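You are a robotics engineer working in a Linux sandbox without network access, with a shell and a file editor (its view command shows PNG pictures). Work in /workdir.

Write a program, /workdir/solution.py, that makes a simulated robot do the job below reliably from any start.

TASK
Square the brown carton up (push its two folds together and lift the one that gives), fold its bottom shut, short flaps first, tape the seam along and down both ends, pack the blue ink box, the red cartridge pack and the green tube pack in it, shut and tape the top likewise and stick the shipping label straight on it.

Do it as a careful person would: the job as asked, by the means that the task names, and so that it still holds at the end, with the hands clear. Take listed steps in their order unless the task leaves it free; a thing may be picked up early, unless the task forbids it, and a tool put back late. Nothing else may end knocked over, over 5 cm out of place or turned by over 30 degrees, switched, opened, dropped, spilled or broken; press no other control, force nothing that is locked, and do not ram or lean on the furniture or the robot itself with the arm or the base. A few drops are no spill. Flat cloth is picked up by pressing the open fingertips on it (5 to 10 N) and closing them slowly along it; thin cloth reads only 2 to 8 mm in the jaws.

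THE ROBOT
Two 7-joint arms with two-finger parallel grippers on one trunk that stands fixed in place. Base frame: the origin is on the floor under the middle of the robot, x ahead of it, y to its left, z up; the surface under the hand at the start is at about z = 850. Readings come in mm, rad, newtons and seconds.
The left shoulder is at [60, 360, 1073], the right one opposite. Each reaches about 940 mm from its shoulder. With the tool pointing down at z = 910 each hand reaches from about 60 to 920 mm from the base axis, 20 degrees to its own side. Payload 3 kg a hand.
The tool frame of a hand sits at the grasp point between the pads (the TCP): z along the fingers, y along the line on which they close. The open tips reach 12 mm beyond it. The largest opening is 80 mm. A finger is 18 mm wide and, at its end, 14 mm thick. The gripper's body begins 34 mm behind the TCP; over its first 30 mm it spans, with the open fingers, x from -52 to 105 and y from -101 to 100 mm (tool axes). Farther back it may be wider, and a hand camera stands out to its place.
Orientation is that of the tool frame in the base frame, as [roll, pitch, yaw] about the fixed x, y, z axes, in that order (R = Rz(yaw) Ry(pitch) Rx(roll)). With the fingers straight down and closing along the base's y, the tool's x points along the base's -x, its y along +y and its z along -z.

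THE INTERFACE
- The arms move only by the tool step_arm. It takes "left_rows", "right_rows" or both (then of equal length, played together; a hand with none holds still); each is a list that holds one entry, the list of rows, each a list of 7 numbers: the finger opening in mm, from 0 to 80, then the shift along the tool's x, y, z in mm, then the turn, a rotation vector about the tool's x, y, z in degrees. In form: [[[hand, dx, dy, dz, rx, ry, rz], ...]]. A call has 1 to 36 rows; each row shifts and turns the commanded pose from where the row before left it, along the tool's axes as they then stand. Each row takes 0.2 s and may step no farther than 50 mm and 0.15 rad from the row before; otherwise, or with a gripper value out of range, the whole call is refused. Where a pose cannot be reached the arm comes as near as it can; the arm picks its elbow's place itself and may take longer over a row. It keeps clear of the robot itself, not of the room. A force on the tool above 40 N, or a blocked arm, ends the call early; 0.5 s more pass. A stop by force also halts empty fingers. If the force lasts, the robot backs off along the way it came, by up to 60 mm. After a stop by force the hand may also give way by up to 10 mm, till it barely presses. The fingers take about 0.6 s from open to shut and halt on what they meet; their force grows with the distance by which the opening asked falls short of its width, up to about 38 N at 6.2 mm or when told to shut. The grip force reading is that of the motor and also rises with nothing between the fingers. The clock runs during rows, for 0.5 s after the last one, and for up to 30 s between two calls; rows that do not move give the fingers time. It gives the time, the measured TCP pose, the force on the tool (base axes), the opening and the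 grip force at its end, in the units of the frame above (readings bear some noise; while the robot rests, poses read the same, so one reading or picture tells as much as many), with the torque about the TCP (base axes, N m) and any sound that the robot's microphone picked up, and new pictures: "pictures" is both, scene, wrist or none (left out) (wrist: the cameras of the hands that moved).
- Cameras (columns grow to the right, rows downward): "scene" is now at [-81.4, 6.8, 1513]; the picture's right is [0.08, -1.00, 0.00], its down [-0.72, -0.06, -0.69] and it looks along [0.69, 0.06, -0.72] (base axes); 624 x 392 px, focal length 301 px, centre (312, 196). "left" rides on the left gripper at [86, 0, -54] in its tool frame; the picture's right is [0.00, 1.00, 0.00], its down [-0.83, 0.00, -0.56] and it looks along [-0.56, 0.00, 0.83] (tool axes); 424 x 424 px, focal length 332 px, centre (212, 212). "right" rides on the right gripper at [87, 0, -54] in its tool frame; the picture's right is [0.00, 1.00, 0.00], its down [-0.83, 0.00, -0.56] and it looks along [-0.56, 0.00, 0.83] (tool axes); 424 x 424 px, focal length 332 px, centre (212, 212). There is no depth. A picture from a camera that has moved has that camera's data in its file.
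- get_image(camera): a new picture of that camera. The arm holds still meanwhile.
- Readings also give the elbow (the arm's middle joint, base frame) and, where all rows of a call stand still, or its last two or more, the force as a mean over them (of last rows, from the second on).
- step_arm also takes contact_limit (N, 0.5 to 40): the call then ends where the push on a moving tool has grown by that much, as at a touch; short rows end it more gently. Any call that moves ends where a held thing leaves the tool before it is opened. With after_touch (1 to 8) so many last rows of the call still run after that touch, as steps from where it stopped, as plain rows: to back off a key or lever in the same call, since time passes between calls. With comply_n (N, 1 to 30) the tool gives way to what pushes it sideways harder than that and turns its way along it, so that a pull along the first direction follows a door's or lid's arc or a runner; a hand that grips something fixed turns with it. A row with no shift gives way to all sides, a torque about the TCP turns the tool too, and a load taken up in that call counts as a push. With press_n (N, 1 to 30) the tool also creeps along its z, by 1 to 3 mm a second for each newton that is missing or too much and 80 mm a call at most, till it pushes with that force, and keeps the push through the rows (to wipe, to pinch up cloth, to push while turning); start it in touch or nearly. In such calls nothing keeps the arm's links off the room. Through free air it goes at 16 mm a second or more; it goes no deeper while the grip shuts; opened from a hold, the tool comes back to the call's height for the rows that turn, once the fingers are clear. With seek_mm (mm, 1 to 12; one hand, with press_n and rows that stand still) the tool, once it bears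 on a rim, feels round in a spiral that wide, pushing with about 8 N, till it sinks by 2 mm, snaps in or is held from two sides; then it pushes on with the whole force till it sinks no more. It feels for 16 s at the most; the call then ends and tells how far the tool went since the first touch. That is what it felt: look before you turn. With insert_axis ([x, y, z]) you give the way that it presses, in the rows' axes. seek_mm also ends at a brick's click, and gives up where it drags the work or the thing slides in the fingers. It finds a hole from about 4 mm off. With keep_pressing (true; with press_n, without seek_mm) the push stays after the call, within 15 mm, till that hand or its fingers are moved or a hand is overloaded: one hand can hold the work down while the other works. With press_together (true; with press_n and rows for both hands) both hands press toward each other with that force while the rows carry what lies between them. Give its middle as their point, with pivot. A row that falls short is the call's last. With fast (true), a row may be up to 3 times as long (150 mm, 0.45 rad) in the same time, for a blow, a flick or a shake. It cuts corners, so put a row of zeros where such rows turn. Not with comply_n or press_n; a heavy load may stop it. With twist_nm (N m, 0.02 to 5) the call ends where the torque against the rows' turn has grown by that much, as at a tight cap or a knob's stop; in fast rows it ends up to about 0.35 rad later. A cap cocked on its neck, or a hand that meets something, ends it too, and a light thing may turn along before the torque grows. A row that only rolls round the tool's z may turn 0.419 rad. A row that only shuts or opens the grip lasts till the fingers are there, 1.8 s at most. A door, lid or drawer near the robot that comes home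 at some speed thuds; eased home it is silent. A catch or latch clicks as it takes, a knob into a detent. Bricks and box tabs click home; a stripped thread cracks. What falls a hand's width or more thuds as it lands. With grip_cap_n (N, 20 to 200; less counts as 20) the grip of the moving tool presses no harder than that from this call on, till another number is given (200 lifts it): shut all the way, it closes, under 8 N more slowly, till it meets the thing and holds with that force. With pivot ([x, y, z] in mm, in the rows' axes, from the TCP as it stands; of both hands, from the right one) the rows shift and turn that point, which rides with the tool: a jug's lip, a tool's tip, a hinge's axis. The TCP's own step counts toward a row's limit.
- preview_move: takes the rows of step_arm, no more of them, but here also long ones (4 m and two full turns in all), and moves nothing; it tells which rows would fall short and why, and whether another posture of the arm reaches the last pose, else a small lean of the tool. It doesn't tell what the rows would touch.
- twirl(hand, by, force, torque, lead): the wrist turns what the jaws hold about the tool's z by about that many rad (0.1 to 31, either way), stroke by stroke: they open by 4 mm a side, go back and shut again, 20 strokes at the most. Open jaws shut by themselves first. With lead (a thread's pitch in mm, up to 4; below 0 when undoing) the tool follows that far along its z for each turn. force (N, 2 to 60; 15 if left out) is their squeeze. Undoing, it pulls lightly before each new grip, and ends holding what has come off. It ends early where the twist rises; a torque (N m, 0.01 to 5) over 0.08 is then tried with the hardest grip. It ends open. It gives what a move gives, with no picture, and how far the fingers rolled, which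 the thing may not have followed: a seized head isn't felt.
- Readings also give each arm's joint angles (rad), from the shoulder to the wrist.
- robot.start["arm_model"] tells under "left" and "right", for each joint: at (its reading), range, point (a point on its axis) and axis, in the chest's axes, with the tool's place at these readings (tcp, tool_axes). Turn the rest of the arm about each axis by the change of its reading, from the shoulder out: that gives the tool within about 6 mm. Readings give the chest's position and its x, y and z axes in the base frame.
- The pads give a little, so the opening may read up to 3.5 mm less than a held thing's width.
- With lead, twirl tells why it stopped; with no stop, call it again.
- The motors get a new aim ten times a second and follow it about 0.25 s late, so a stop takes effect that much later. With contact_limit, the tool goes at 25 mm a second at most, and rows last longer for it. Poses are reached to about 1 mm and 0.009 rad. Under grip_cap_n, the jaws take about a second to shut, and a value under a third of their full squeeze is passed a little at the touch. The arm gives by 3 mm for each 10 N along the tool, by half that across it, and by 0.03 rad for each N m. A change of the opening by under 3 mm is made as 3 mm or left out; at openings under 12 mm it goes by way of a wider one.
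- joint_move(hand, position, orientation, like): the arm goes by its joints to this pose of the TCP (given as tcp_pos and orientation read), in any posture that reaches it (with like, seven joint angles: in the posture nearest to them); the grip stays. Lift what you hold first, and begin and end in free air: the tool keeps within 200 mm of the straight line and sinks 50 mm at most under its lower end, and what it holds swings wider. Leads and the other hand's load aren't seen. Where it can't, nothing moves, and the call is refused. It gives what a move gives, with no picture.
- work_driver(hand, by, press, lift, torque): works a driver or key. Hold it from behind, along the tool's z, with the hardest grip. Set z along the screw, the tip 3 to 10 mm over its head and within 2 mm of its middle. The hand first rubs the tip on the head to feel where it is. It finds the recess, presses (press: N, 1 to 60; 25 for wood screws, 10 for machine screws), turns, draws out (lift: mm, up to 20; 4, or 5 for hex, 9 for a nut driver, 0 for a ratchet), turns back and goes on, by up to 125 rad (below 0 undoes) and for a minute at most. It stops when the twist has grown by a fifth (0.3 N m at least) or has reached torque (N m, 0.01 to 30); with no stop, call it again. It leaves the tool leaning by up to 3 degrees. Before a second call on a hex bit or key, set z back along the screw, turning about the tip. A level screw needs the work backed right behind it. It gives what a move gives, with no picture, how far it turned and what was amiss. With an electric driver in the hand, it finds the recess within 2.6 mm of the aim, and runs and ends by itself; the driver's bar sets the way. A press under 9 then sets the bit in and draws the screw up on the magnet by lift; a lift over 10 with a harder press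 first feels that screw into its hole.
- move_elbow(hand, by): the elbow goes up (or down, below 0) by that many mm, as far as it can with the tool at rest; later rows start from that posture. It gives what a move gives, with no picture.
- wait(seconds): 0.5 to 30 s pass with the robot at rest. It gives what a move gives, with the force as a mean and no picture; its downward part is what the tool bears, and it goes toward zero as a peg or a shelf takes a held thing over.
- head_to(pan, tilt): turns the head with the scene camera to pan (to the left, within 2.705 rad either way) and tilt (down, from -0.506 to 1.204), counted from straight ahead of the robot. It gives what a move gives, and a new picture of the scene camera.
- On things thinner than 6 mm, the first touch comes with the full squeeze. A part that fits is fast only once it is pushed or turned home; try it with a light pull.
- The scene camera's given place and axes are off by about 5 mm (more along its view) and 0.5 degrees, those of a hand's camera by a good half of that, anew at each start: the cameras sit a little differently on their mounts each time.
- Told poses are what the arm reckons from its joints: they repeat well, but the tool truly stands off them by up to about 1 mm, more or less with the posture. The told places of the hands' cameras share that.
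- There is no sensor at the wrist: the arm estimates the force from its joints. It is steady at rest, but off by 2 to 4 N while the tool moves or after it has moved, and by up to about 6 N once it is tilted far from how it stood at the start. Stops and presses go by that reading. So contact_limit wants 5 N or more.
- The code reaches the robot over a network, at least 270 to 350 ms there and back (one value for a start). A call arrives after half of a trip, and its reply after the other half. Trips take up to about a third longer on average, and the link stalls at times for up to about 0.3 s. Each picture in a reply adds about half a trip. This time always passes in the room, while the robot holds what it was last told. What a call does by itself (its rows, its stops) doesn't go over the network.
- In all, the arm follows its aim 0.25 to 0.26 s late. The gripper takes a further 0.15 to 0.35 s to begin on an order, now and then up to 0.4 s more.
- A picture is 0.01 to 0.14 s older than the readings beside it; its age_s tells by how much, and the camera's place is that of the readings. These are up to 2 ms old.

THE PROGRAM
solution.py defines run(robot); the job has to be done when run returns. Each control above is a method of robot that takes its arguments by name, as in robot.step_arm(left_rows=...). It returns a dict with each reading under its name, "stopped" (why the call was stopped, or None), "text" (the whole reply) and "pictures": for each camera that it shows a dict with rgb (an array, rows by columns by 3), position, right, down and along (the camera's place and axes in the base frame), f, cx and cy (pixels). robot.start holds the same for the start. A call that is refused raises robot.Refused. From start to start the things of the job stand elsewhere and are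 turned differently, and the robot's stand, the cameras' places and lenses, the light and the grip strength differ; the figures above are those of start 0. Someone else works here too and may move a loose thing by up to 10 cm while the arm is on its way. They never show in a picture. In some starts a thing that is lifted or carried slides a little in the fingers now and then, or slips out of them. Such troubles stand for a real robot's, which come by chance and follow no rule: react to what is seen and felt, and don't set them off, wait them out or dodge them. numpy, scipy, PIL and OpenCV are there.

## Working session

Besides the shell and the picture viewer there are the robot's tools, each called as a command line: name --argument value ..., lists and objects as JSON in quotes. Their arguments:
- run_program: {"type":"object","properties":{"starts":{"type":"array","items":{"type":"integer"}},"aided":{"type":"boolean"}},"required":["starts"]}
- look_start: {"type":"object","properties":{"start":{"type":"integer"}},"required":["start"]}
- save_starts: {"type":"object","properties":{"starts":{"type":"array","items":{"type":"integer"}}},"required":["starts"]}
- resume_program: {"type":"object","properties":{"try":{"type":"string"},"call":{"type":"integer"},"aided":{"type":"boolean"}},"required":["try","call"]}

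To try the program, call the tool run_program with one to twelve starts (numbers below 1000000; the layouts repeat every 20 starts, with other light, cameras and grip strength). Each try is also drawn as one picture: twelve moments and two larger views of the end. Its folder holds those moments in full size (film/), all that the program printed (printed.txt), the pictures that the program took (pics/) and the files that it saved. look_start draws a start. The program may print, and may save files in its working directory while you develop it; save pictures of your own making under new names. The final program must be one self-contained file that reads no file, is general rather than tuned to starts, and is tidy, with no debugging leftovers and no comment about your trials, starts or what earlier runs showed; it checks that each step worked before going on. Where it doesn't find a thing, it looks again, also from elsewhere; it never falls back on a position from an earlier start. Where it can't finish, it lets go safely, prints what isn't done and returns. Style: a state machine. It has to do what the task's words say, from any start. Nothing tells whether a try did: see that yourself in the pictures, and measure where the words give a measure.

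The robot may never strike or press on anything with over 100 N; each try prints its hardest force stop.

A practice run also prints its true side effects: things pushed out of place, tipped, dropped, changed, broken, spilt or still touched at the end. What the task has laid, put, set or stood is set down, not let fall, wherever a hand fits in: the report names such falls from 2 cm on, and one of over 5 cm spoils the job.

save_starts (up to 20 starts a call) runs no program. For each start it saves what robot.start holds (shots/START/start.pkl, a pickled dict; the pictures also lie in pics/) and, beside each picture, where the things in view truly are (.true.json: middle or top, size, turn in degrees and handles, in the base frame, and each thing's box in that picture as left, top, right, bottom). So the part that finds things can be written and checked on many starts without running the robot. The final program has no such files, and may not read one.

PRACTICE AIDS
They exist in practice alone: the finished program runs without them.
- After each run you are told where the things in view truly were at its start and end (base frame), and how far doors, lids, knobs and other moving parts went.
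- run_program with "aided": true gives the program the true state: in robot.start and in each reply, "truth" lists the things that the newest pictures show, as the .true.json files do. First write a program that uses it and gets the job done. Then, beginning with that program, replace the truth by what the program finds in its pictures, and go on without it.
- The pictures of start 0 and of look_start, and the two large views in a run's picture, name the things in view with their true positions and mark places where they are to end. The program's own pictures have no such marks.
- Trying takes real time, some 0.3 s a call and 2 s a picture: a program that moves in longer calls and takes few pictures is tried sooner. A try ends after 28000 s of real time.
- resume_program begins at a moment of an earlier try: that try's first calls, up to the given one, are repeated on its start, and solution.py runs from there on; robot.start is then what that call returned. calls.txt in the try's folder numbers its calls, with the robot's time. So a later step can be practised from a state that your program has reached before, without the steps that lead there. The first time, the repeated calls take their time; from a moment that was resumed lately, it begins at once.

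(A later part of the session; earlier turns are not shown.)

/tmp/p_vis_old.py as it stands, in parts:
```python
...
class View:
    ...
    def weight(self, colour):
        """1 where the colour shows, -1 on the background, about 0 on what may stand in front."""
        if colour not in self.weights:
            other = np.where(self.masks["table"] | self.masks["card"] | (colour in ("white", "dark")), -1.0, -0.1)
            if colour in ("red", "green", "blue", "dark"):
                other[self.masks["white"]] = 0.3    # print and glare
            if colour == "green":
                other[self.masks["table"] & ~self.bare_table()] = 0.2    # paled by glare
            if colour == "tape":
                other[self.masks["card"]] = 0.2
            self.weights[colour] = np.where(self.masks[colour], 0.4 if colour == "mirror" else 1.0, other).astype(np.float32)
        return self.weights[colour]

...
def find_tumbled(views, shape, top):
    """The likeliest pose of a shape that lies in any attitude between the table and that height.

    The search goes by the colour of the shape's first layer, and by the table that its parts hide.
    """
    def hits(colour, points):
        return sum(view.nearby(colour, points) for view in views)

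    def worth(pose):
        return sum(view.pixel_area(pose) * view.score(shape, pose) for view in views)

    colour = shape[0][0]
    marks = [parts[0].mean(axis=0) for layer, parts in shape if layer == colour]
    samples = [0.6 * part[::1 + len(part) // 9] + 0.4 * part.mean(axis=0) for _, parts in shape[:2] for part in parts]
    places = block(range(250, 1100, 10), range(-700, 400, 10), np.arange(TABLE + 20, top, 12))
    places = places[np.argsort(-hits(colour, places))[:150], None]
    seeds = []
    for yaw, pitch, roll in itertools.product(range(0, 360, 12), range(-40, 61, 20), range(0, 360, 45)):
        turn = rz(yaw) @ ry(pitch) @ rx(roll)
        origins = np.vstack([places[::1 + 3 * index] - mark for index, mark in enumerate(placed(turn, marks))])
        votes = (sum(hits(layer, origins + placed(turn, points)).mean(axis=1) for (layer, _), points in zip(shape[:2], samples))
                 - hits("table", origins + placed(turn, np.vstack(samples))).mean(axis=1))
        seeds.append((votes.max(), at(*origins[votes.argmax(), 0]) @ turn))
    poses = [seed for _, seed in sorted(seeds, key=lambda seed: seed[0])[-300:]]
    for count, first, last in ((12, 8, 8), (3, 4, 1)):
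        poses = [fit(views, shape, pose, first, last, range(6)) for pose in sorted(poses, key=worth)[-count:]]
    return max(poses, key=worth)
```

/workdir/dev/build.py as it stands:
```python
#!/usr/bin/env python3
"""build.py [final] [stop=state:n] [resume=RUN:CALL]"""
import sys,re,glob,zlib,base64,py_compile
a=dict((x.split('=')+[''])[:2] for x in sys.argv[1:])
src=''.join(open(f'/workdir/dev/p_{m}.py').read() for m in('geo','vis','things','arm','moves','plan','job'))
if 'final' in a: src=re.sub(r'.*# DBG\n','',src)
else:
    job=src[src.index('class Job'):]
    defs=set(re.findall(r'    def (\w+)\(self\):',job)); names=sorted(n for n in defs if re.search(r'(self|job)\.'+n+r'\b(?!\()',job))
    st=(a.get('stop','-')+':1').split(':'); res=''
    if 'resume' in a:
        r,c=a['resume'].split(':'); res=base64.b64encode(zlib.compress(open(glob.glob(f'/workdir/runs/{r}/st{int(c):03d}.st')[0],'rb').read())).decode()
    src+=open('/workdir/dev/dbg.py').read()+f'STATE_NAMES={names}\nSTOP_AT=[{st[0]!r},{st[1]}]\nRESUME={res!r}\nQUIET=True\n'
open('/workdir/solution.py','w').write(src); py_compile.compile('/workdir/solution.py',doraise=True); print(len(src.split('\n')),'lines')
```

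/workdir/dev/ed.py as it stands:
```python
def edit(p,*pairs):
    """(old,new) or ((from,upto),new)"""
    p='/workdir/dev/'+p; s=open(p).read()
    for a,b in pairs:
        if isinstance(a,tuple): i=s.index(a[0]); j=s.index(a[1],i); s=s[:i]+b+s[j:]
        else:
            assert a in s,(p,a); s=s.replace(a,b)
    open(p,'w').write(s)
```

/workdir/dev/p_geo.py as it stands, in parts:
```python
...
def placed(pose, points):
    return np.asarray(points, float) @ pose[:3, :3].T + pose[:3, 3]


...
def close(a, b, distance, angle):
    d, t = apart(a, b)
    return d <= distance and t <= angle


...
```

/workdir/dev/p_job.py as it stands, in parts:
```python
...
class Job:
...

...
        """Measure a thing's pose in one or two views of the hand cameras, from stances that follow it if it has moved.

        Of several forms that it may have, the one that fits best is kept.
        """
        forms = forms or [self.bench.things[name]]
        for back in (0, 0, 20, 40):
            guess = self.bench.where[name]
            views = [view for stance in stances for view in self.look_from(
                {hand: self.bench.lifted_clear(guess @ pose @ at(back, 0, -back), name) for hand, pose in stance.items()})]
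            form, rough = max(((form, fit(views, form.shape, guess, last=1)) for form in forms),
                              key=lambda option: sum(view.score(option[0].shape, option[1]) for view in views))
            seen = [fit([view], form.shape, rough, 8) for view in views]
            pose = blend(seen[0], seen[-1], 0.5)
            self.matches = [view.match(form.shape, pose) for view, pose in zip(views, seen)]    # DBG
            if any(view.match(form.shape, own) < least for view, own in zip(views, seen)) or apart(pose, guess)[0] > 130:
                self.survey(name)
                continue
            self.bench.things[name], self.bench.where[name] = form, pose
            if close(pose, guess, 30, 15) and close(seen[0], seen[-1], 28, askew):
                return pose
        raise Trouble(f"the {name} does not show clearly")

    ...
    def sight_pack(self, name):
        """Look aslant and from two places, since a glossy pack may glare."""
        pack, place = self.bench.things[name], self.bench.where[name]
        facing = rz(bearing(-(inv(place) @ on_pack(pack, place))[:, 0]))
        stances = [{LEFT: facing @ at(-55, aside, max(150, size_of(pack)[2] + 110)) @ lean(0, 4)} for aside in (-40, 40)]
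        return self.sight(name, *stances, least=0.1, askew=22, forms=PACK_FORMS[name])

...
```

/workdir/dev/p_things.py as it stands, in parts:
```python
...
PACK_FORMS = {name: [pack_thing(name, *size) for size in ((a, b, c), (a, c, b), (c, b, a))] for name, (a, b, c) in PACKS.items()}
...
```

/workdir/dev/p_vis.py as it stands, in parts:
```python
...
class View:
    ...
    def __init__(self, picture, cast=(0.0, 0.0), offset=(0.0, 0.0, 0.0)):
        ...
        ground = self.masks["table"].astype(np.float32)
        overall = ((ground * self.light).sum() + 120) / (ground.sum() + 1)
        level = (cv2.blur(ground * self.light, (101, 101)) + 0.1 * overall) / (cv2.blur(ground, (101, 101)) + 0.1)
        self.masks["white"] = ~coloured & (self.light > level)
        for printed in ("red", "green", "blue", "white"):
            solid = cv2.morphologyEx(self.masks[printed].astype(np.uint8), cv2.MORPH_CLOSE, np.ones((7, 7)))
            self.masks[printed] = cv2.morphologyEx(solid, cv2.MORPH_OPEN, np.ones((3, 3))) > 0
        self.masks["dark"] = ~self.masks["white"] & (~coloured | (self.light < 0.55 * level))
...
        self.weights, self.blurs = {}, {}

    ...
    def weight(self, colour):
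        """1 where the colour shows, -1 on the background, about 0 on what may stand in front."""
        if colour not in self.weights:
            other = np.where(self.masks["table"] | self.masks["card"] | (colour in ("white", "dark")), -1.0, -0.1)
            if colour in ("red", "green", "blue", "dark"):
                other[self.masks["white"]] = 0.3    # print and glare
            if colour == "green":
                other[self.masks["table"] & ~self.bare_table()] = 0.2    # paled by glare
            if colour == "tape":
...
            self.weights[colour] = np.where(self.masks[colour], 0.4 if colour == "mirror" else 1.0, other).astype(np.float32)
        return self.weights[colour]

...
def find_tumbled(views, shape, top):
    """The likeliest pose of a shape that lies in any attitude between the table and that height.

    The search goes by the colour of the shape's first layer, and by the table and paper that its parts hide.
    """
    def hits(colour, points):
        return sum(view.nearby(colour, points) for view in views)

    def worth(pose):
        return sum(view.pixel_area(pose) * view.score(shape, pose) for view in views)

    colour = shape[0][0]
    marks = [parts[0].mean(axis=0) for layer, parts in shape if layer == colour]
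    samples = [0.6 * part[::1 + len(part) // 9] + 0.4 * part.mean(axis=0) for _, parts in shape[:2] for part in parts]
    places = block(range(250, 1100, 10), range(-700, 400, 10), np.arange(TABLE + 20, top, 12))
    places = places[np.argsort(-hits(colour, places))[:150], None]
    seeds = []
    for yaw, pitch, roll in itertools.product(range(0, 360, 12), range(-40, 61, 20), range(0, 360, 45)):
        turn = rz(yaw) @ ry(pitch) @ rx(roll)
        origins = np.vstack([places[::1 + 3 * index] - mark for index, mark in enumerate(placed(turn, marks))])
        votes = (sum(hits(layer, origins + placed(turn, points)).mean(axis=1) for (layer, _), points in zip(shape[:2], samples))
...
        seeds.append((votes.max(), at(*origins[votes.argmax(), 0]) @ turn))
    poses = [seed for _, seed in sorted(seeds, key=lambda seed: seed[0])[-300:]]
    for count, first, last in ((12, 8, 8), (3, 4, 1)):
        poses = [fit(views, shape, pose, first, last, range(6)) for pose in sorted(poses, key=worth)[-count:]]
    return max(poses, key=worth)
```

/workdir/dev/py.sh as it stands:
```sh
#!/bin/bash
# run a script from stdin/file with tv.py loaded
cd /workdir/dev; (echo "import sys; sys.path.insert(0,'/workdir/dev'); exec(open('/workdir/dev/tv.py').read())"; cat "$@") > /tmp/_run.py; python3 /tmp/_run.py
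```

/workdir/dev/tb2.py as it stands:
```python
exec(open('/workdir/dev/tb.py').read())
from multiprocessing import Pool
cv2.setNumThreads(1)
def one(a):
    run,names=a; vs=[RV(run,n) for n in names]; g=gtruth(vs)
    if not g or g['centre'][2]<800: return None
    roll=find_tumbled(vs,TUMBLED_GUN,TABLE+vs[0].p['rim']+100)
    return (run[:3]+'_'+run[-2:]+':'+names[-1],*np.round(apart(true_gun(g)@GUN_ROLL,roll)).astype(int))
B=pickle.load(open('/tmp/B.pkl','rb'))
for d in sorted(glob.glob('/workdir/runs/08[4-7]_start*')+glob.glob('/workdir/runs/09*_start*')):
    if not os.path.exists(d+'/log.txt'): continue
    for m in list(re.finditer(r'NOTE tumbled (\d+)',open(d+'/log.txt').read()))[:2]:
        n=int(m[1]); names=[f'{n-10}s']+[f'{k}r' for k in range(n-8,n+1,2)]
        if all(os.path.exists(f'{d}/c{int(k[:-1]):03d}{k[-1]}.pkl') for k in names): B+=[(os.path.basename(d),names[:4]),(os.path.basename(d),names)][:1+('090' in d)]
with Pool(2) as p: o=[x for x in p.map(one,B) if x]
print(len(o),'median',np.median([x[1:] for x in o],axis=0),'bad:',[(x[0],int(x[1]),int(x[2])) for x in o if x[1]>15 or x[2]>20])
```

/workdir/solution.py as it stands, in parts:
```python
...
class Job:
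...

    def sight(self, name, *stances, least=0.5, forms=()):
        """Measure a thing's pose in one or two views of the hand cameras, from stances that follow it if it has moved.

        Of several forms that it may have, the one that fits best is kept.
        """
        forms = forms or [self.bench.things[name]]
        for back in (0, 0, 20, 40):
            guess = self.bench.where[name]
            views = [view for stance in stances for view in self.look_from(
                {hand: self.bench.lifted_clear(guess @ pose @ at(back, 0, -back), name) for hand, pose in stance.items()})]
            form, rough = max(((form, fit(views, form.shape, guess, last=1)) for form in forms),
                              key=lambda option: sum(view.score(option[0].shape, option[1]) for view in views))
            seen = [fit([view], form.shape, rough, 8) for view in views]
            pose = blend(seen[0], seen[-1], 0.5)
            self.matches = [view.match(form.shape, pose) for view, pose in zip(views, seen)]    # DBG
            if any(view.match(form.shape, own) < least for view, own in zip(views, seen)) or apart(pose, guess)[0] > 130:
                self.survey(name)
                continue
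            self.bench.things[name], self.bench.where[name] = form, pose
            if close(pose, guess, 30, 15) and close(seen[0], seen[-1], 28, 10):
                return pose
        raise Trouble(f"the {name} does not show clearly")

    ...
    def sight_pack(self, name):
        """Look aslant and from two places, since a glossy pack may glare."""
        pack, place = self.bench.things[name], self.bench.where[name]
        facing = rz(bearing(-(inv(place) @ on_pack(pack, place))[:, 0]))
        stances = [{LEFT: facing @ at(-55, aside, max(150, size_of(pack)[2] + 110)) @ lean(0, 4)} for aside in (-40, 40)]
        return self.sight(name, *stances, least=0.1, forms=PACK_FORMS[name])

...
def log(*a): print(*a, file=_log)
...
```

```bash
cd /workdir && cp dev/p_vis.py /tmp/p_vis_old.py && cat > /tmp/e.py <<'E'
import sys; sys.path.insert(0,'/workdir/dev')
from ed import edit
edit('p_vis.py',
('''self.masks["mirror"] = ~self.masks["table"]
''','''self.masks["mirror"] = ~self.masks["table"] & ~self.masks["white"]
'''),
('''                other[self.masks["card"]] = 0.2
''','''                other[self.masks["card"]], other[self.masks["white"]] = 0.2, -0.7
'''),
('''                 - hits("table", origins + placed(turn, np.vstack(samples))).mean(axis=1))''',
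'''                 + hits("mirror", origins + placed(turn, np.vstack(samples))).mean(axis=1))''') if 0 else
('''                 - hits("table", origins + placed(turn, np.vstack(samples))).mean(axis=1))''',
'''                 - sum(hits(ground, origins + placed(turn, np.vstack(samples))).mean(axis=1) for ground in ("table", "white")))'''),
('and by the table that its parts hide','and by the table and paper that its parts hide'))
edit('p_job.py',
('def sight(self, name, *stances, least=0.5, forms=()):','def sight(self, name, *stances, least=0.5, askew=10, forms=()):'),
('close(seen[0], seen[-1], 28, 10)','close(seen[0], seen[-1], 28, askew)'),
('least=0.1, forms=PACK_FORMS[name]','least=0.1, askew=22, forms=PACK_FORMS[name]'))
E
python3 /tmp/e.py; export OMP_NUM_THREADS=1 OPENBLAS_NUM_THREADS=1; time dev/py.sh /workdir/dev/tb2.py
```

```text
52 median [5. 4.] bad: [('075_57:131r', 88, 142), ('076_57:199r', 117, 173), ('079_53:297r', 3, 23), ('082_50:294r', 6, 180), ('085_58:333r', 12, 166), ('085_58:399r', 12, 166), ('087_58:333r', 13, 166), ('087_58:364r', 9, 166)]
real	7m33.593s
user	14m2.534s
sys	0m1.120s
```

```bash
cd /workdir && dev/build.py final && cp solution.py keep/final_091.py && python3 -m pyflakes solution.py 2>/dev/null; grep -c "DBG\|SPY\|log(" solution.py; grep -n "log(" solution.py
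```

```text
1799 lines
2
142:TABLE_HUE = np.array([-0.18, -0.24])    # log(red / green), log(blue / green)
159:        logs = np.log(rgb + 6)
```

run_program --starts '[78,79,80,81,82,83,84,85,86,87]'

```text
start 78: the program ran to its end; ended at 861 s after 351 calls; force stops 0; side effects: none; picture: runs/091_start78/film.png
truly, at the start (base frame, mm): brown carton middle [467.0, 3.0, 852.0], turned -107.0 degrees; blue ink box middle [387.0, 279.0, 872.0], turned -93.0 degrees; brown carton inside top [422.0, 17.0, 928.0], turned -107.0 degrees; red cartridge pack middle [558.0, 191.0, 867.0], turned 5.0 degrees; green tube pack middle [664.0, 304.0, 863.0], turned 66.0 degrees; shipping label middle [571.0, -568.0, 925.0], turned -100.0 degrees; brown carton back top flap middle [511.0, -167.0, 861.0], turned to 0.0 degrees (shut 90.0, open 0.0); red tape gun middle [593.0, -380.0, 879.0], turned -13.0 degrees; brown carton left wall middle [477.0, 37.0, 858.0], turned to 2.0 degrees (shut 90.0, open 0.0); brown carton left top flap middle [561.0, 11.0, 858.0], turned to 0.0 degrees (shut 90.0, open 0.0); brown carton back wall middle [423.0, -140.0, 861.0], turned to 178.0 degrees (shut 90.0, open 0.0); brown carton front top flap middle [555.0, -24.0, 852.0], turned to 0.0 degrees (shut 90.0, open 0.0); brown carton left bottom flap middle [394.0, 62.0, 858.0], turned to 0.0 degrees (shut 90.0, open 0.0); carton leaflet middle [845.0, -16.0, 983.0], turned -95.0 degrees; brown carton front bottom flap middle [380.0, 30.0, 852.0], turned to 0.0 degrees (shut 90.0, open 0.0); brown carton back bottom flap middle [336.0, -114.0, 861.0], turned to 0.0 degrees (shut 90.0, open 0.0)
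truly, at the end (base frame, mm): brown carton middle [514.0, 146.0, 905.0], turned -4.0 degrees; shipping label middle [504.0, 42.0, 960.0], turned -93.0 degrees; red tape gun middle [595.0, -380.0, 879.0], turned -12.0 degrees; label feeder middle [597.0, -573.0, 887.0], turned -100.0 degrees; brown carton front top flap middle [512.0, 108.0, 958.0], turned to 90.1 degrees (shut 90.0, open 0.0); brown carton left top flap middle [437.0, 75.0, 954.0], turned to 89.8 degrees (shut 90.0, open 0.0)
truly, parts that move: brown carton back top flap turns from 90 (shut) to 0 (open) degrees: 0 at the start, -70.5 to 90.3 on the way, 90 at the end; brown carton left wall turns from 90 (shut) to 0 (open) degrees: 2 at the start, 2 to 126.9 on the way, 89 at the end; brown carton left top flap turns from 90 (shut) to 0 (open) degrees: 0 at the start, -3 to 102.7 on the way, 89.8 at the end; brown carton back wall turns from 90 (shut) to 0 (open) degrees: 178 at the start, 53.1 to 178 on the way, 91 at the end; brown carton front top flap turns from 90 (shut) to 0 (open) degrees: 0 at the start, -71.3 to 90.3 on the way, 90.1 at the end; brown carton left bottom flap turns from 90 (shut) to 0 (open) degrees: 0 at the start, 0 to 90 on the way, 89.7 at the end; brown carton front bottom flap turns from 90 (shut) to 0 (open) degrees: 0 at the start, 0 to 90.3 on the way, 90 at the end; brown carton back bottom flap turns from 90 (shut) to 0 (open) degrees: 0 at the start, 0 to 90.3 on the way, 90 at the end
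The job is done.

start 79: the program ran to its end; ended at 859 s after 334 calls; force stops 0; side effects: none; picture: runs/091_start79/film.png
truly, at the start (base frame, mm): brown carton middle [474.0, 17.0, 852.0], turned -86.0 degrees; blue ink box middle [442.0, 360.0, 872.0], turned -8.0 degrees; brown carton inside top [427.0, 13.0, 928.0], turned -86.0 degrees; red cartridge pack middle [514.0, 188.0, 867.0], turned -4.0 degrees; green tube pack middle [658.0, 213.0, 863.0], turned 89.0 degrees; shipping label middle [602.0, -528.0, 925.0], turned -90.0 degrees; red tape gun middle [598.0, -328.0, 879.0], turned 21.0 degrees; brown carton back top flap middle [576.0, -125.0, 861.0], turned to 0.0 degrees (shut 90.0, open 0.0); brown carton back wall middle [485.0, -133.0, 861.0], turned to 178.0 degrees (shut 90.0, open 0.0); brown carton back bottom flap middle [394.0, -140.0, 861.0], turned to 0.0 degrees (shut 90.0, open 0.0); brown carton left top flap middle [558.0, 59.0, 858.0], turned to 0.0 degrees (shut 90.0, open 0.0); brown carton left wall middle [471.0, 52.0, 858.0], turned to 2.0 degrees (shut 90.0, open 0.0); label feeder middle [628.0, -528.0, 887.0], turned -90.0 degrees; brown carton front top flap middle [565.0, 24.0, 852.0], turned to 0.0 degrees (shut 90.0, open 0.0); brown carton left bottom flap middle [384.0, 45.0, 858.0], turned to 0.0 degrees (shut 90.0, open 0.0); brown carton front bottom flap middle [382.0, 10.0, 852.0], turned to 0.0 degrees (shut 90.0, open 0.0)
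truly, at the end (base frame, mm): brown carton middle [561.0, 106.0, 905.0], turned -8.0 degrees; shipping label middle [545.0, 4.0, 960.0], turned -97.0 degrees; label feeder middle [628.0, -528.0, 887.0], turned -90.0 degrees; red tape gun middle [603.0, -328.0, 879.0], turned 21.0 degrees
truly, parts that move: brown carton back top flap turns from 90 (shut) to 0 (open) degrees: 0 at the start, -70.4 to 90.3 on the way, 90 at the end; brown carton back wall turns from 90 (shut) to 0 (open) degrees: 178 at the start, 52.9 to 178 on the way, 90.4 at the end; brown carton back bottom flap turns from 90 (shut) to 0 (open) degrees: 0 at the start, 0 to 90.3 on the way, 90 at the end; brown carton left top flap turns from 90 (shut) to 0 (open) degrees: 0 at the start, -2.1 to 102.6 on the way, 89.8 at the end; brown carton left wall turns from 90 (shut) to 0 (open) degrees: 2 at the start, 2 to 127.1 on the way, 89.6 at the end; brown carton front top flap turns from 90 (shut) to 0 (open) degrees: 0 at the start, -70.4 to 90.3 on the way, 90.1 at the end; brown carton left bottom flap turns from 90 (shut) to 0 (open) degrees: 0 at the start, 0 to 90 on the way, 89.7 at the end; brown carton front bottom flap turns from 90 (shut) to 0 (open) degrees: 0 at the start, 0 to 90.2 on the way, 90 at the end
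The job is done.

start 80: the program ran to its end; ended at 1019 s after 406 calls; force stops 0; side effects: none; picture: runs/091_start80/film.png
truly, at the start (base frame, mm): brown carton middle [608.0, 75.0, 852.0], turned -49.0 degrees; blue ink box middle [320.0, 234.0, 872.0], turned 150.0 degrees; brown carton inside top [573.0, 44.0, 928.0], turned -49.0 degrees; red cartridge pack middle [424.0, 131.0, 867.0], turned 59.0 degrees; green tube pack middle [477.0, 273.0, 863.0], turned -42.0 degrees; shipping label middle [925.0, -390.0, 925.0], turned -16.0 degrees; brown carton back bottom flap middle [639.0, -98.0, 861.0], turned to 0.0 degrees (shut 90.0, open 0.0); brown carton front bottom flap middle [540.0, 15.0, 852.0], turned to 0.0 degrees (shut 90.0, open 0.0); brown carton left bottom flap middle [520.0, 44.0, 858.0], turned to 0.0 degrees (shut 90.0, open 0.0); brown carton left top flap middle [651.0, 159.0, 858.0], turned to 0.0 degrees (shut 90.0, open 0.0); brown carton back wall middle [708.0, -37.0, 861.0], turned to 178.0 degrees (shut 90.0, open 0.0); brown carton left wall middle [585.0, 102.0, 858.0], turned to 2.0 degrees (shut 90.0, open 0.0); brown carton front top flap middle [677.0, 136.0, 852.0], turned to 0.0 degrees (shut 90.0, open 0.0); brown carton back top flap middle [776.0, 23.0, 861.0], turned to 0.0 degrees (shut 90.0, open 0.0); red tape gun middle [837.0, -170.0, 879.0], turned 54.0 degrees; carton leaflet middle [922.0, 191.0, 983.0], turned -40.0 degrees
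truly, at the end (base frame, mm): brown carton middle [579.0, 87.0, 905.0], turned -7.0 degrees; shipping label middle [559.0, -14.0, 960.0], turned -97.0 degrees
truly, parts that move: brown carton back bottom flap turns from 90 (shut) to 0 (open) degrees: 0 at the start, 0 to 90.3 on the way, 90 at the end; brown carton front bottom flap turns from 90 (shut) to 0 (open) degrees: 0 at the start, 0 to 90.3 on the way, 90 at the end; brown carton left bottom flap turns from 90 (shut) to 0 (open) degrees: 0 at the start, 0 to 90 on the way, 89.7 at the end; brown carton left top flap turns from 90 (shut) to 0 (open) degrees: 0 at the start, -3.2 to 101.6 on the way, 89.8 at the end; brown carton back wall turns from 90 (shut) to 0 (open) degrees: 178 at the start, 53.2 to 178 on the way, 88.5 at the end; brown carton left wall turns from 90 (shut) to 0 (open) degrees: 2 at the start, 2 to 126.8 on the way, 91.5 at the end; brown carton front top flap turns from 90 (shut) to 0 (open) degrees: 0 at the start, -69.5 to 90.3 on the way, 90.1 at the end; brown carton back top flap turns from 90 (shut) to 0 (open) degrees: 0 at the start, -69.9 to 90.3 on the way, 89.9 at the end
The job is done.

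start 81: the program ran to its end; ended at 1290 s after 493 calls; force stops 0; side effects: none; picture: runs/091_start81/film.png
truly, at the start (base frame, mm): brown carton middle [550.0, 25.0, 852.0], turned -90.0 degrees; blue ink box middle [444.0, 206.0, 872.0], turned -87.0 degrees; brown carton inside top [503.0, 25.0, 928.0], turned -90.0 degrees; red cartridge pack middle [683.0, 176.0, 867.0], turned 10.0 degrees; green tube pack middle [662.0, 341.0, 863.0], turned 179.0 degrees; shipping label middle [575.0, -490.0, 925.0], turned -90.0 degrees; red tape gun middle [569.0, -351.0, 879.0], turned 10.0 degrees; brown carton back top flap middle [641.0, -125.0, 861.0], turned to 0.0 degrees (shut 90.0, open 0.0); brown carton back wall middle [550.0, -125.0, 861.0], turned to 178.0 degrees (shut 90.0, open 0.0); brown carton back bottom flap middle [459.0, -125.0, 861.0], turned to 0.0 degrees (shut 90.0, open 0.0); label feeder middle [601.0, -490.0, 887.0], turned -90.0 degrees; brown carton left wall middle [550.0, 60.0, 858.0], turned to 2.0 degrees (shut 90.0, open 0.0); brown carton front top flap middle [641.0, 25.0, 852.0], turned to 0.0 degrees (shut 90.0, open 0.0); brown carton left bottom flap middle [463.0, 60.0, 858.0], turned to 0.0 degrees (shut 90.0, open 0.0); brown carton left top flap middle [637.0, 60.0, 858.0], turned to 0.0 degrees (shut 90.0, open 0.0); brown carton front bottom flap middle [459.0, 25.0, 852.0], turned to 0.0 degrees (shut 90.0, open 0.0)
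truly, at the end (base frame, mm): brown carton middle [577.0, 86.0, 905.0], turned -7.0 degrees; shipping label middle [562.0, -17.0, 960.0], turned -96.0 degrees; label feeder middle [601.0, -490.0, 887.0], turned -90.0 degrees; red tape gun middle [568.0, -350.0, 879.0], turned 11.0 degrees
truly, parts that move: brown carton back top flap turns from 90 (shut) to 0 (open) degrees: 0 at the start, -70.5 to 90.3 on the way, 89.9 at the end; brown carton back wall turns from 90 (shut) to 0 (open) degrees: 178 at the start, 53.4 to 178 on the way, 92.6 at the end; brown carton back bottom flap turns from 90 (shut) to 0 (open) degrees: 0 at the start, 0 to 90.3 on the way, 90 at the end; brown carton left wall turns from 90 (shut) to 0 (open) degrees: 2 at the start, 2 to 126.6 on the way, 87.4 at the end; brown carton front top flap turns from 90 (shut) to 0 (open) degrees: 0 at the start, -71.4 to 90.3 on the way, 90.1 at the end; brown carton left bottom flap turns from 90 (shut) to 0 (open) degrees: 0 at the start, 0 to 90 on the way, 89.7 at the end; brown carton left top flap turns from 90 (shut) to 0 (open) degrees: 0 at the start, -3.9 to 102.7 on the way, 89.8 at the end; brown carton front bottom flap turns from 90 (shut) to 0 (open) degrees: 0 at the start, 0 to 90.2 on the way, 90 at the end
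Could not yet shut and tape its bottom: stopped in row 10 (right hand): the held thing left the tool; the commanded pose is now the measured one.
Could not yet shut and tape its bottom: the tape gun did not lie ready.
Could not yet shut and tape its bottom: the seam is not taped.
The job is done.

start 82: the program ran to its end; ended at 889 s after 354 calls; force stops 0; side effects: none; picture: runs/091_start82/film.png
truly, at the start (base frame, mm): brown carton middle [566.0, 8.0, 852.0], turned -81.0 degrees; blue ink box middle [498.0, 349.0, 872.0], turned -20.0 degrees; brown carton inside top [520.0, 0.0, 928.0], turned -81.0 degrees; red cartridge pack middle [495.0, 196.0, 867.0], turned 104.0 degrees; green tube pack middle [622.0, 354.0, 863.0], turned 90.0 degrees; shipping label middle [603.0, -513.0, 925.0], turned -90.0 degrees; brown carton back wall middle [591.0, -140.0, 861.0], turned to 178.0 degrees (shut 90.0, open 0.0); brown carton back top flap middle [681.0, -125.0, 861.0], turned to 0.0 degrees (shut 90.0, open 0.0); red tape gun middle [660.0, -338.0, 879.0], turned 10.0 degrees; brown carton back bottom flap middle [501.0, -155.0, 861.0], turned to 0.0 degrees (shut 90.0, open 0.0); brown carton left wall middle [561.0, 42.0, 858.0], turned to 2.0 degrees (shut 90.0, open 0.0); brown carton left top flap middle [647.0, 56.0, 858.0], turned to 0.0 degrees (shut 90.0, open 0.0); brown carton front top flap middle [656.0, 22.0, 852.0], turned to 0.0 degrees (shut 90.0, open 0.0); brown carton left bottom flap middle [474.0, 28.0, 858.0], turned to 0.0 degrees (shut 90.0, open 0.0); brown carton front bottom flap middle [476.0, -7.0, 852.0], turned to 0.0 degrees (shut 90.0, open 0.0); carton leaflet middle [860.0, 35.0, 983.0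], turned -70.0 degrees
truly, at the end (base frame, mm): brown carton middle [530.0, 127.0, 905.0], turned -8.0 degrees; shipping label middle [513.0, 28.0, 960.0], turned -99.0 degrees; label feeder middle [629.0, -513.0, 887.0], turned -90.0 degrees; brown carton front top flap middle [525.0, 89.0, 958.0], turned to 90.1 degrees (shut 90.0, open 0.0); red tape gun middle [663.0, -329.0, 879.0], turned 10.0 degrees; brown carton left top flap middle [446.0, 61.0, 954.0], turned to 89.8 degrees (shut 90.0, open 0.0)
truly, parts that move: brown carton back wall turns from 90 (shut) to 0 (open) degrees: 178 at the start, 53.3 to 178 on the way, 89.8 at the end; brown carton back top flap turns from 90 (shut) to 0 (open) degrees: 0 at the start, -70.6 to 90.3 on the way, 90.1 at the end; brown carton back bottom flap turns from 90 (shut) to 0 (open) degrees: 0 at the start, 0 to 90.3 on the way, 90 at the end; brown carton left wall turns from 90 (shut) to 0 (open) degrees: 2 at the start, 2 to 126.7 on the way, 90.2 at the end; brown carton left top flap turns from 90 (shut) to 0 (open) degrees: 0 at the start, -2.8 to 101.6 on the way, 89.8 at the end; brown carton front top flap turns from 90 (shut) to 0 (open) degrees: 0 at the start, -71.2 to 90.3 on the way, 90.1 at the end; brown carton left bottom flap turns from 90 (shut) to 0 (open) degrees: 0 at the start, 0 to 90 on the way, 89.7 at the end; brown carton front bottom flap turns from 90 (shut) to 0 (open) degrees: 0 at the start, 0 to 90.3 on the way, 90 at the end
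The job is done.

start 83: the program ran to its end; ended at 983 s after 408 calls; force stops 0; side effects: none; picture: runs/091_start83/film.png
truly, at the start (base frame, mm): brown carton middle [550.0, 25.0, 852.0], turned -90.0 degrees; blue ink box middle [702.0, 375.0, 872.0], turned -84.0 degrees; brown carton inside top [503.0, 25.0, 928.0], turned -90.0 degrees; red cartridge pack middle [567.0, 374.0, 867.0], turned -171.0 degrees; green tube pack middle [716.0, 210.0, 863.0], turned -143.0 degrees; shipping label middle [575.0, -490.0, 925.0], turned -90.0 degrees; brown carton back top flap middle [641.0, -125.0, 861.0], turned to 0.0 degrees (shut 90.0, open 0.0); brown carton back wall middle [550.0, -125.0, 861.0], turned to 178.0 degrees (shut 90.0, open 0.0); red tape gun middle [569.0, -351.0, 879.0], turned 10.0 degrees; brown carton back bottom flap middle [459.0, -125.0, 861.0], turned to 0.0 degrees (shut 90.0, open 0.0); carton leaflet middle [919.0, -20.0, 983.0], turned -90.0 degrees; brown carton front top flap middle [641.0, 25.0, 852.0], turned to 0.0 degrees (shut 90.0, open 0.0); brown carton left top flap middle [637.0, 60.0, 858.0], turned to 0.0 degrees (shut 90.0, open 0.0); brown carton left wall middle [550.0, 60.0, 858.0], turned to 2.0 degrees (shut 90.0, open 0.0); label feeder middle [601.0, -490.0, 887.0], turned -90.0 degrees; brown carton front bottom flap middle [459.0, 25.0, 852.0], turned to 0.0 degrees (shut 90.0, open 0.0)
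truly, at the end (base frame, mm): brown carton middle [576.0, 86.0, 905.0], turned -7.0 degrees; shipping label middle [561.0, -16.0, 960.0], turned -96.0 degrees; label feeder middle [601.0, -490.0, 887.0], turned -90.0 degrees; red tape gun middle [571.0, -351.0, 879.0], turned 10.0 degrees
truly, parts that move: brown carton back top flap turns from 90 (shut) to 0 (open) degrees: 0 at the start, -71 to 90.3 on the way, 89.8 at the end; brown carton back wall turns from 90 (shut) to 0 (open) degrees: 178 at the start, 53.2 to 178 on the way, 92.1 at the end; brown carton back bottom flap turns from 90 (shut) to 0 (open) degrees: 0 at the start, 0 to 90.3 on the way, 90 at the end; brown carton front top flap turns from 90 (shut) to 0 (open) degrees: 0 at the start, -71.5 to 90.2 on the way, 89.9 at the end; brown carton left top flap turns from 90 (shut) to 0 (open) degrees: 0 at the start, -3.7 to 101.4 on the way, 89.7 at the end; brown carton left wall turns from 90 (shut) to 0 (open) degrees: 2 at the start, 2 to 126.8 on the way, 87.9 at the end; brown carton front bottom flap turns from 90 (shut) to 0 (open) degrees: 0 at the start, 0 to 90.1 on the way, 90 at the end; brown carton right bottom flap turns from 90 (shut) to 0 (open) degrees: -0 at the start, -0 to 101.1 on the way, 89.7 at the end
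Could not yet pack the green tube pack: it lies too near to the carton.
The job is done.

start 84: the program ran to its end; ended at 990 s after 404 calls; force stops 0; side effects: none; picture: runs/091_start84/film.png
truly, at the start (base frame, mm): brown carton middle [562.0, 28.0, 852.0], turned -38.0 degrees; blue ink box middle [341.0, 117.0, 872.0], turned -22.0 degrees; brown carton inside top [533.0, -9.0, 928.0], turned -38.0 degrees; red cartridge pack middle [451.0, 256.0, 867.0], turned -59.0 degrees; green tube pack middle [631.0, 236.0, 863.0], turned 105.0 degrees; shipping label middle [956.0, -352.0, 925.0], turned -58.0 degrees; brown carton left top flap middle [589.0, 118.0, 858.0], turned to 0.0 degrees (shut 90.0, open 0.0); brown carton back bottom flap middle [623.0, -137.0, 861.0], turned to 0.0 degrees (shut 90.0, open 0.0); brown carton front top flap middle [619.0, 100.0, 852.0], turned to 0.0 degrees (shut 90.0, open 0.0); brown carton left wall middle [534.0, 50.0, 858.0], turned to 2.0 degrees (shut 90.0, open 0.0); brown carton front bottom flap middle [505.0, -44.0, 852.0], turned to 0.0 degrees (shut 90.0, open 0.0); brown carton left bottom flap middle [480.0, -19.0, 858.0], turned to 0.0 degrees (shut 90.0, open 0.0); brown carton back wall middle [680.0, -65.0, 861.0], turned to 178.0 degrees (shut 90.0, open 0.0)
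truly, at the end (base frame, mm): brown carton middle [580.0, 86.0, 905.0], turned -8.0 degrees; shipping label middle [563.0, -19.0, 961.0], turned -97.0 degrees
truly, parts that move: brown carton left top flap turns from 90 (shut) to 0 (open) degrees: 0 at the start, -3.9 to 101.9 on the way, 89.7 at the end; brown carton back bottom flap turns from 90 (shut) to 0 (open) degrees: 0 at the start, 0 to 90.1 on the way, 90 at the end; brown carton front top flap turns from 90 (shut) to 0 (open) degrees: 0 at the start, -70.1 to 90.3 on the way, 90 at the end; brown carton left wall turns from 90 (shut) to 0 (open) degrees: 2 at the start, 2 to 127 on the way, 88.8 at the end; brown carton front bottom flap turns from 90 (shut) to 0 (open) degrees: 0 at the start, 0 to 90.1 on the way, 90 at the end; brown carton left bottom flap turns from 90 (shut) to 0 (open) degrees: 0 at the start, 0 to 89.8 on the way, 89.7 at the end; brown carton back wall turns from 90 (shut) to 0 (open) degrees: 178 at the start, 53 to 178 on the way, 91.2 at the end; brown carton back top flap turns from 90 (shut) to 0 (open) degrees: 0 at the start, -72.3 to 90.3 on the way, 89.8 at the end
The job is done.

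start 85: the program ran to its end; ended at 868 s after 347 calls; force stops 0; side effects: none; picture: runs/091_start85/film.png
truly, at the start (base frame, mm): brown carton middle [561.0, 35.0, 852.0], turned -77.0 degrees; blue ink box middle [512.0, 299.0, 872.0], turned 72.0 degrees; brown carton inside top [515.0, 24.0, 928.0], turned -77.0 degrees; red cartridge pack middle [706.0, 225.0, 867.0], turned 116.0 degrees; green tube pack middle [599.0, 319.0, 863.0], turned -93.0 degrees; shipping label middle [588.0, -520.0, 925.0], turned -116.0 degrees; red tape gun middle [547.0, -330.0, 879.0], turned 17.0 degrees; brown carton back bottom flap middle [506.0, -132.0, 861.0], turned to 0.0 degrees (shut 90.0, open 0.0); brown carton back wall middle [595.0, -112.0, 861.0], turned to 178.0 degrees (shut 90.0, open 0.0); brown carton back top flap middle [684.0, -91.0, 861.0], turned to 0.0 degrees (shut 90.0, open 0.0); brown carton front bottom flap middle [472.0, 14.0, 852.0], turned to 0.0 degrees (shut 90.0, open 0.0); brown carton left wall middle [553.0, 69.0, 858.0], turned to 2.0 degrees (shut 90.0, open 0.0); brown carton left top flap middle [639.0, 88.0, 858.0], turned to 0.0 degrees (shut 90.0, open 0.0); brown carton left bottom flap middle [468.0, 49.0, 858.0], turned to 0.0 degrees (shut 90.0, open 0.0); brown carton front top flap middle [650.0, 55.0, 852.0], turned to 0.0 degrees (shut 90.0, open 0.0); label feeder middle [611.0, -531.0, 887.0], turned -116.0 degrees
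truly, at the end (base frame, mm): brown carton middle [576.0, 86.0, 905.0], turned -7.0 degrees; shipping label middle [563.0, -14.0, 960.0], turned -97.0 degrees; red tape gun middle [551.0, -327.0, 879.0], turned 19.0 degrees; label feeder middle [611.0, -531.0, 887.0], turned -116.0 degrees
truly, parts that move: brown carton back bottom flap turns from 90 (shut) to 0 (open) degrees: 0 at the start, 0 to 90.2 on the way, 90 at the end; brown carton back wall turns from 90 (shut) to 0 (open) degrees: 178 at the start, 52.8 to 178 on the way, 92.3 at the end; brown carton back top flap turns from 90 (shut) to 0 (open) degrees: 0 at the start, -70.5 to 90.3 on the way, 90.1 at the end; brown carton front bottom flap turns from 90 (shut) to 0 (open) degrees: 0 at the start, 0 to 90 on the way, 90 at the end; brown carton left wall turns from 90 (shut) to 0 (open) degrees: 2 at the start, 2 to 127.2 on the way, 87.7 at the end; brown carton left top flap turns from 90 (shut) to 0 (open) degrees: 0 at the start, -2.6 to 102 on the way, 89.8 at the end; brown carton left bottom flap turns from 90 (shut) to 0 (open) degrees: 0 at the start, 0 to 89.9 on the way, 89.7 at the end; brown carton front top flap turns from 90 (shut) to 0 (open) degrees: 0 at the start, -70.2 to 90.3 on the way, 90.1 at the end
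The job is done.

start 86: the program ran to its end; ended at 1224 s after 466 calls; force stops 0; side effects: none; picture: runs/091_start86/film.png
truly, at the start (base frame, mm): brown carton middle [536.0, -13.0, 852.0], turned -81.0 degrees; blue ink box middle [422.0, 240.0, 872.0], turned -62.0 degrees; brown carton inside top [489.0, -21.0, 928.0], turned -81.0 degrees; red cartridge pack middle [542.0, 349.0, 867.0], turned 86.0 degrees; green tube pack middle [742.0, 348.0, 863.0], turned 116.0 degrees; shipping label middle [609.0, -518.0, 925.0], turned -91.0 degrees; brown carton back wall middle [559.0, -161.0, 861.0], turned to 178.0 degrees (shut 90.0, open 0.0); brown carton back top flap middle [649.0, -147.0, 861.0], turned to 0.0 degrees (shut 90.0, open 0.0); red tape gun middle [577.0, -366.0, 879.0], turned -3.0 degrees; brown carton back bottom flap middle [469.0, -175.0, 861.0], turned to 0.0 degrees (shut 90.0, open 0.0); brown carton front top flap middle [626.0, 1.0, 852.0], turned to 0.0 degrees (shut 90.0, open 0.0); brown carton left top flap middle [617.0, 35.0, 858.0], turned to 0.0 degrees (shut 90.0, open 0.0); brown carton left wall middle [531.0, 21.0, 858.0], turned to 2.0 degrees (shut 90.0, open 0.0); brown carton front bottom flap middle [446.0, -27.0, 852.0], turned to 0.0 degrees (shut 90.0, open 0.0); brown carton left bottom flap middle [444.0, 8.0, 858.0], turned to 0.0 degrees (shut 90.0, open 0.0); label feeder middle [635.0, -518.0, 887.0], turned -91.0 degrees
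truly, at the end (base frame, mm): brown carton middle [513.0, 147.0, 905.0], turned -4.0 degrees; shipping label middle [506.0, 44.0, 960.0], turned -93.0 degrees; red tape gun middle [577.0, -366.0, 879.0], turned -2.0 degrees; label feeder middle [635.0, -518.0, 887.0], turned -91.0 degrees; brown carton front top flap middle [511.0, 109.0, 958.0], turned to 90.1 degrees (shut 90.0, open 0.0); brown carton left top flap middle [436.0, 76.0, 954.0], turned to 89.8 degrees (shut 90.0, open 0.0)
truly, parts that move: brown carton back wall turns from 90 (shut) to 0 (open) degrees: 178 at the start, 53.4 to 178 on the way, 90.8 at the end; brown carton back top flap turns from 90 (shut) to 0 (open) degrees: 0 at the start, -71.4 to 90.3 on the way, 90 at the end; brown carton back bottom flap turns from 90 (shut) to 0 (open) degrees: 0 at the start, 0 to 90.3 on the way, 90 at the end; brown carton front top flap turns from 90 (shut) to 0 (open) degrees: 0 at the start, -70.4 to 90.3 on the way, 90.1 at the end; brown carton left top flap turns from 90 (shut) to 0 (open) degrees: 0 at the start, -3.5 to 101.8 on the way, 89.8 at the end; brown carton left wall turns from 90 (shut) to 0 (open) degrees: 2 at the start, 2 to 126.6 on the way, 89.2 at the end; brown carton front bottom flap turns from 90 (shut) to 0 (open) degrees: 0 at the start, 0 to 90.3 on the way, 90 at the end; brown carton left bottom flap turns from 90 (shut) to 0 (open) degrees: 0 at the start, 0 to 90 on the way, 89.7 at the end
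Could not yet shut and tape its bottom: stopped in row 7 (right hand): the held thing left the tool; the commanded pose is now the measured one.
Could not yet shut and tape its bottom: stopped in row 7 (right hand): the held thing left the tool; the commanded pose is now the measured one.
Could not yet shut and tape its bottom: the seam is not taped.
The job is done.

start 87: the program ran to its end; ended at 924 s after 376 calls; force stops 0; side effects: none; picture: runs/091_start87/film.png
truly, at the start (base frame, mm): brown carton middle [559.0, 8.0, 852.0], turned -92.0 degrees; blue ink box middle [440.0, 215.0, 872.0], turned -16.0 degrees; brown carton inside top [512.0, 9.0, 928.0], turned -92.0 degrees; red cartridge pack middle [580.0, 192.0, 867.0], turned -138.0 degrees; green tube pack middle [712.0, 312.0, 863.0], turned 168.0 degrees; shipping label middle [495.0, -496.0, 925.0], turned -101.0 degrees; brown carton back bottom flap middle [464.0, -139.0, 861.0], turned to 0.0 degrees (shut 90.0, open 0.0); brown carton back wall middle [555.0, -142.0, 861.0], turned to 178.0 degrees (shut 90.0, open 0.0); red tape gun middle [575.0, -350.0, 879.0], turned 0.0 degrees; brown carton back top flap middle [646.0, -144.0, 861.0], turned to 0.0 degrees (shut 90.0, open 0.0); brown carton front bottom flap middle [468.0, 10.0, 852.0], turned to 0.0 degrees (shut 90.0, open 0.0); brown carton left bottom flap middle [473.0, 45.0, 858.0], turned to 0.0 degrees (shut 90.0, open 0.0); brown carton left wall middle [560.0, 43.0, 858.0], turned to 2.0 degrees (shut 90.0, open 0.0); brown carton front top flap middle [650.0, 6.0, 852.0], turned to 0.0 degrees (shut 90.0, open 0.0); label feeder middle [520.0, -501.0, 887.0], turned -101.0 degrees;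 brown carton left top flap middle [647.0, 41.0, 858.0], turned to 0.0 degrees (shut 90.0, open 0.0)
truly, at the end (base frame, mm): brown carton middle [513.0, 148.0, 905.0], turned -4.0 degrees; shipping label middle [510.0, 45.0, 960.0], turned -93.0 degrees; label feeder middle [520.0, -501.0, 887.0], turned -101.0 degrees; red tape gun middle [575.0, -350.0, 879.0], turned 0.0 degrees; brown carton front top flap middle [511.0, 110.0, 958.0], turned to 90.1 degrees (shut 90.0, open 0.0); brown carton left top flap middle [438.0, 77.0, 954.0], turned to 89.8 degrees (shut 90.0, open 0.0)
truly, parts that move: brown carton back bottom flap turns from 90 (shut) to 0 (open) degrees: 0 at the start, 0 to 90.3 on the way, 90 at the end; brown carton back wall turns from 90 (shut) to 0 (open) degrees: 178 at the start, 53.1 to 178 on the way, 92.4 at the end; brown carton back top flap turns from 90 (shut) to 0 (open) degrees: 0 at the start, -70.8 to 90.3 on the way, 90 at the end; brown carton front bottom flap turns from 90 (shut) to 0 (open) degrees: 0 at the start, 0 to 90.3 on the way, 90 at the end; brown carton left bottom flap turns from 90 (shut) to 0 (open) degrees: 0 at the start, 0 to 90 on the way, 89.7 at the end; brown carton left wall turns from 90 (shut) to 0 (open) degrees: 2 at the start, 2 to 126.9 on the way, 87.6 at the end; brown carton front top flap turns from 90 (shut) to 0 (open) degrees: 0 at the start, -70.1 to 90.3 on the way, 90.1 at the end; brown carton left top flap turns from 90 (shut) to 0 (open) degrees: 0 at the start, -3.6 to 103.8 on the way, 89.8 at the end
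The job is done.
```

```bash
cd /workdir; cmp solution.py keep/final_091.py && echo same; wc -l solution.py; ls runs | grep '^091'; ls runs/091_start78; ls runs/091_start78/film; ls runs/091_start78/pics | wc -l
```

```text
same
1798 solution.py
091_start78
091_start79
091_start80
091_start81
091_start82
091_start83
091_start84
091_start85
091_start86
091_start87
calls.txt
film
film.png
pics
printed.txt
solution.py
00_0s.png
01_31s.png
02_60s.png
03_99s.png
04_147s.png
05_215s.png
06_270s.png
07_381s.png
08_527s.png
09_690s.png
10_768s.png
11_861s.png
118
```

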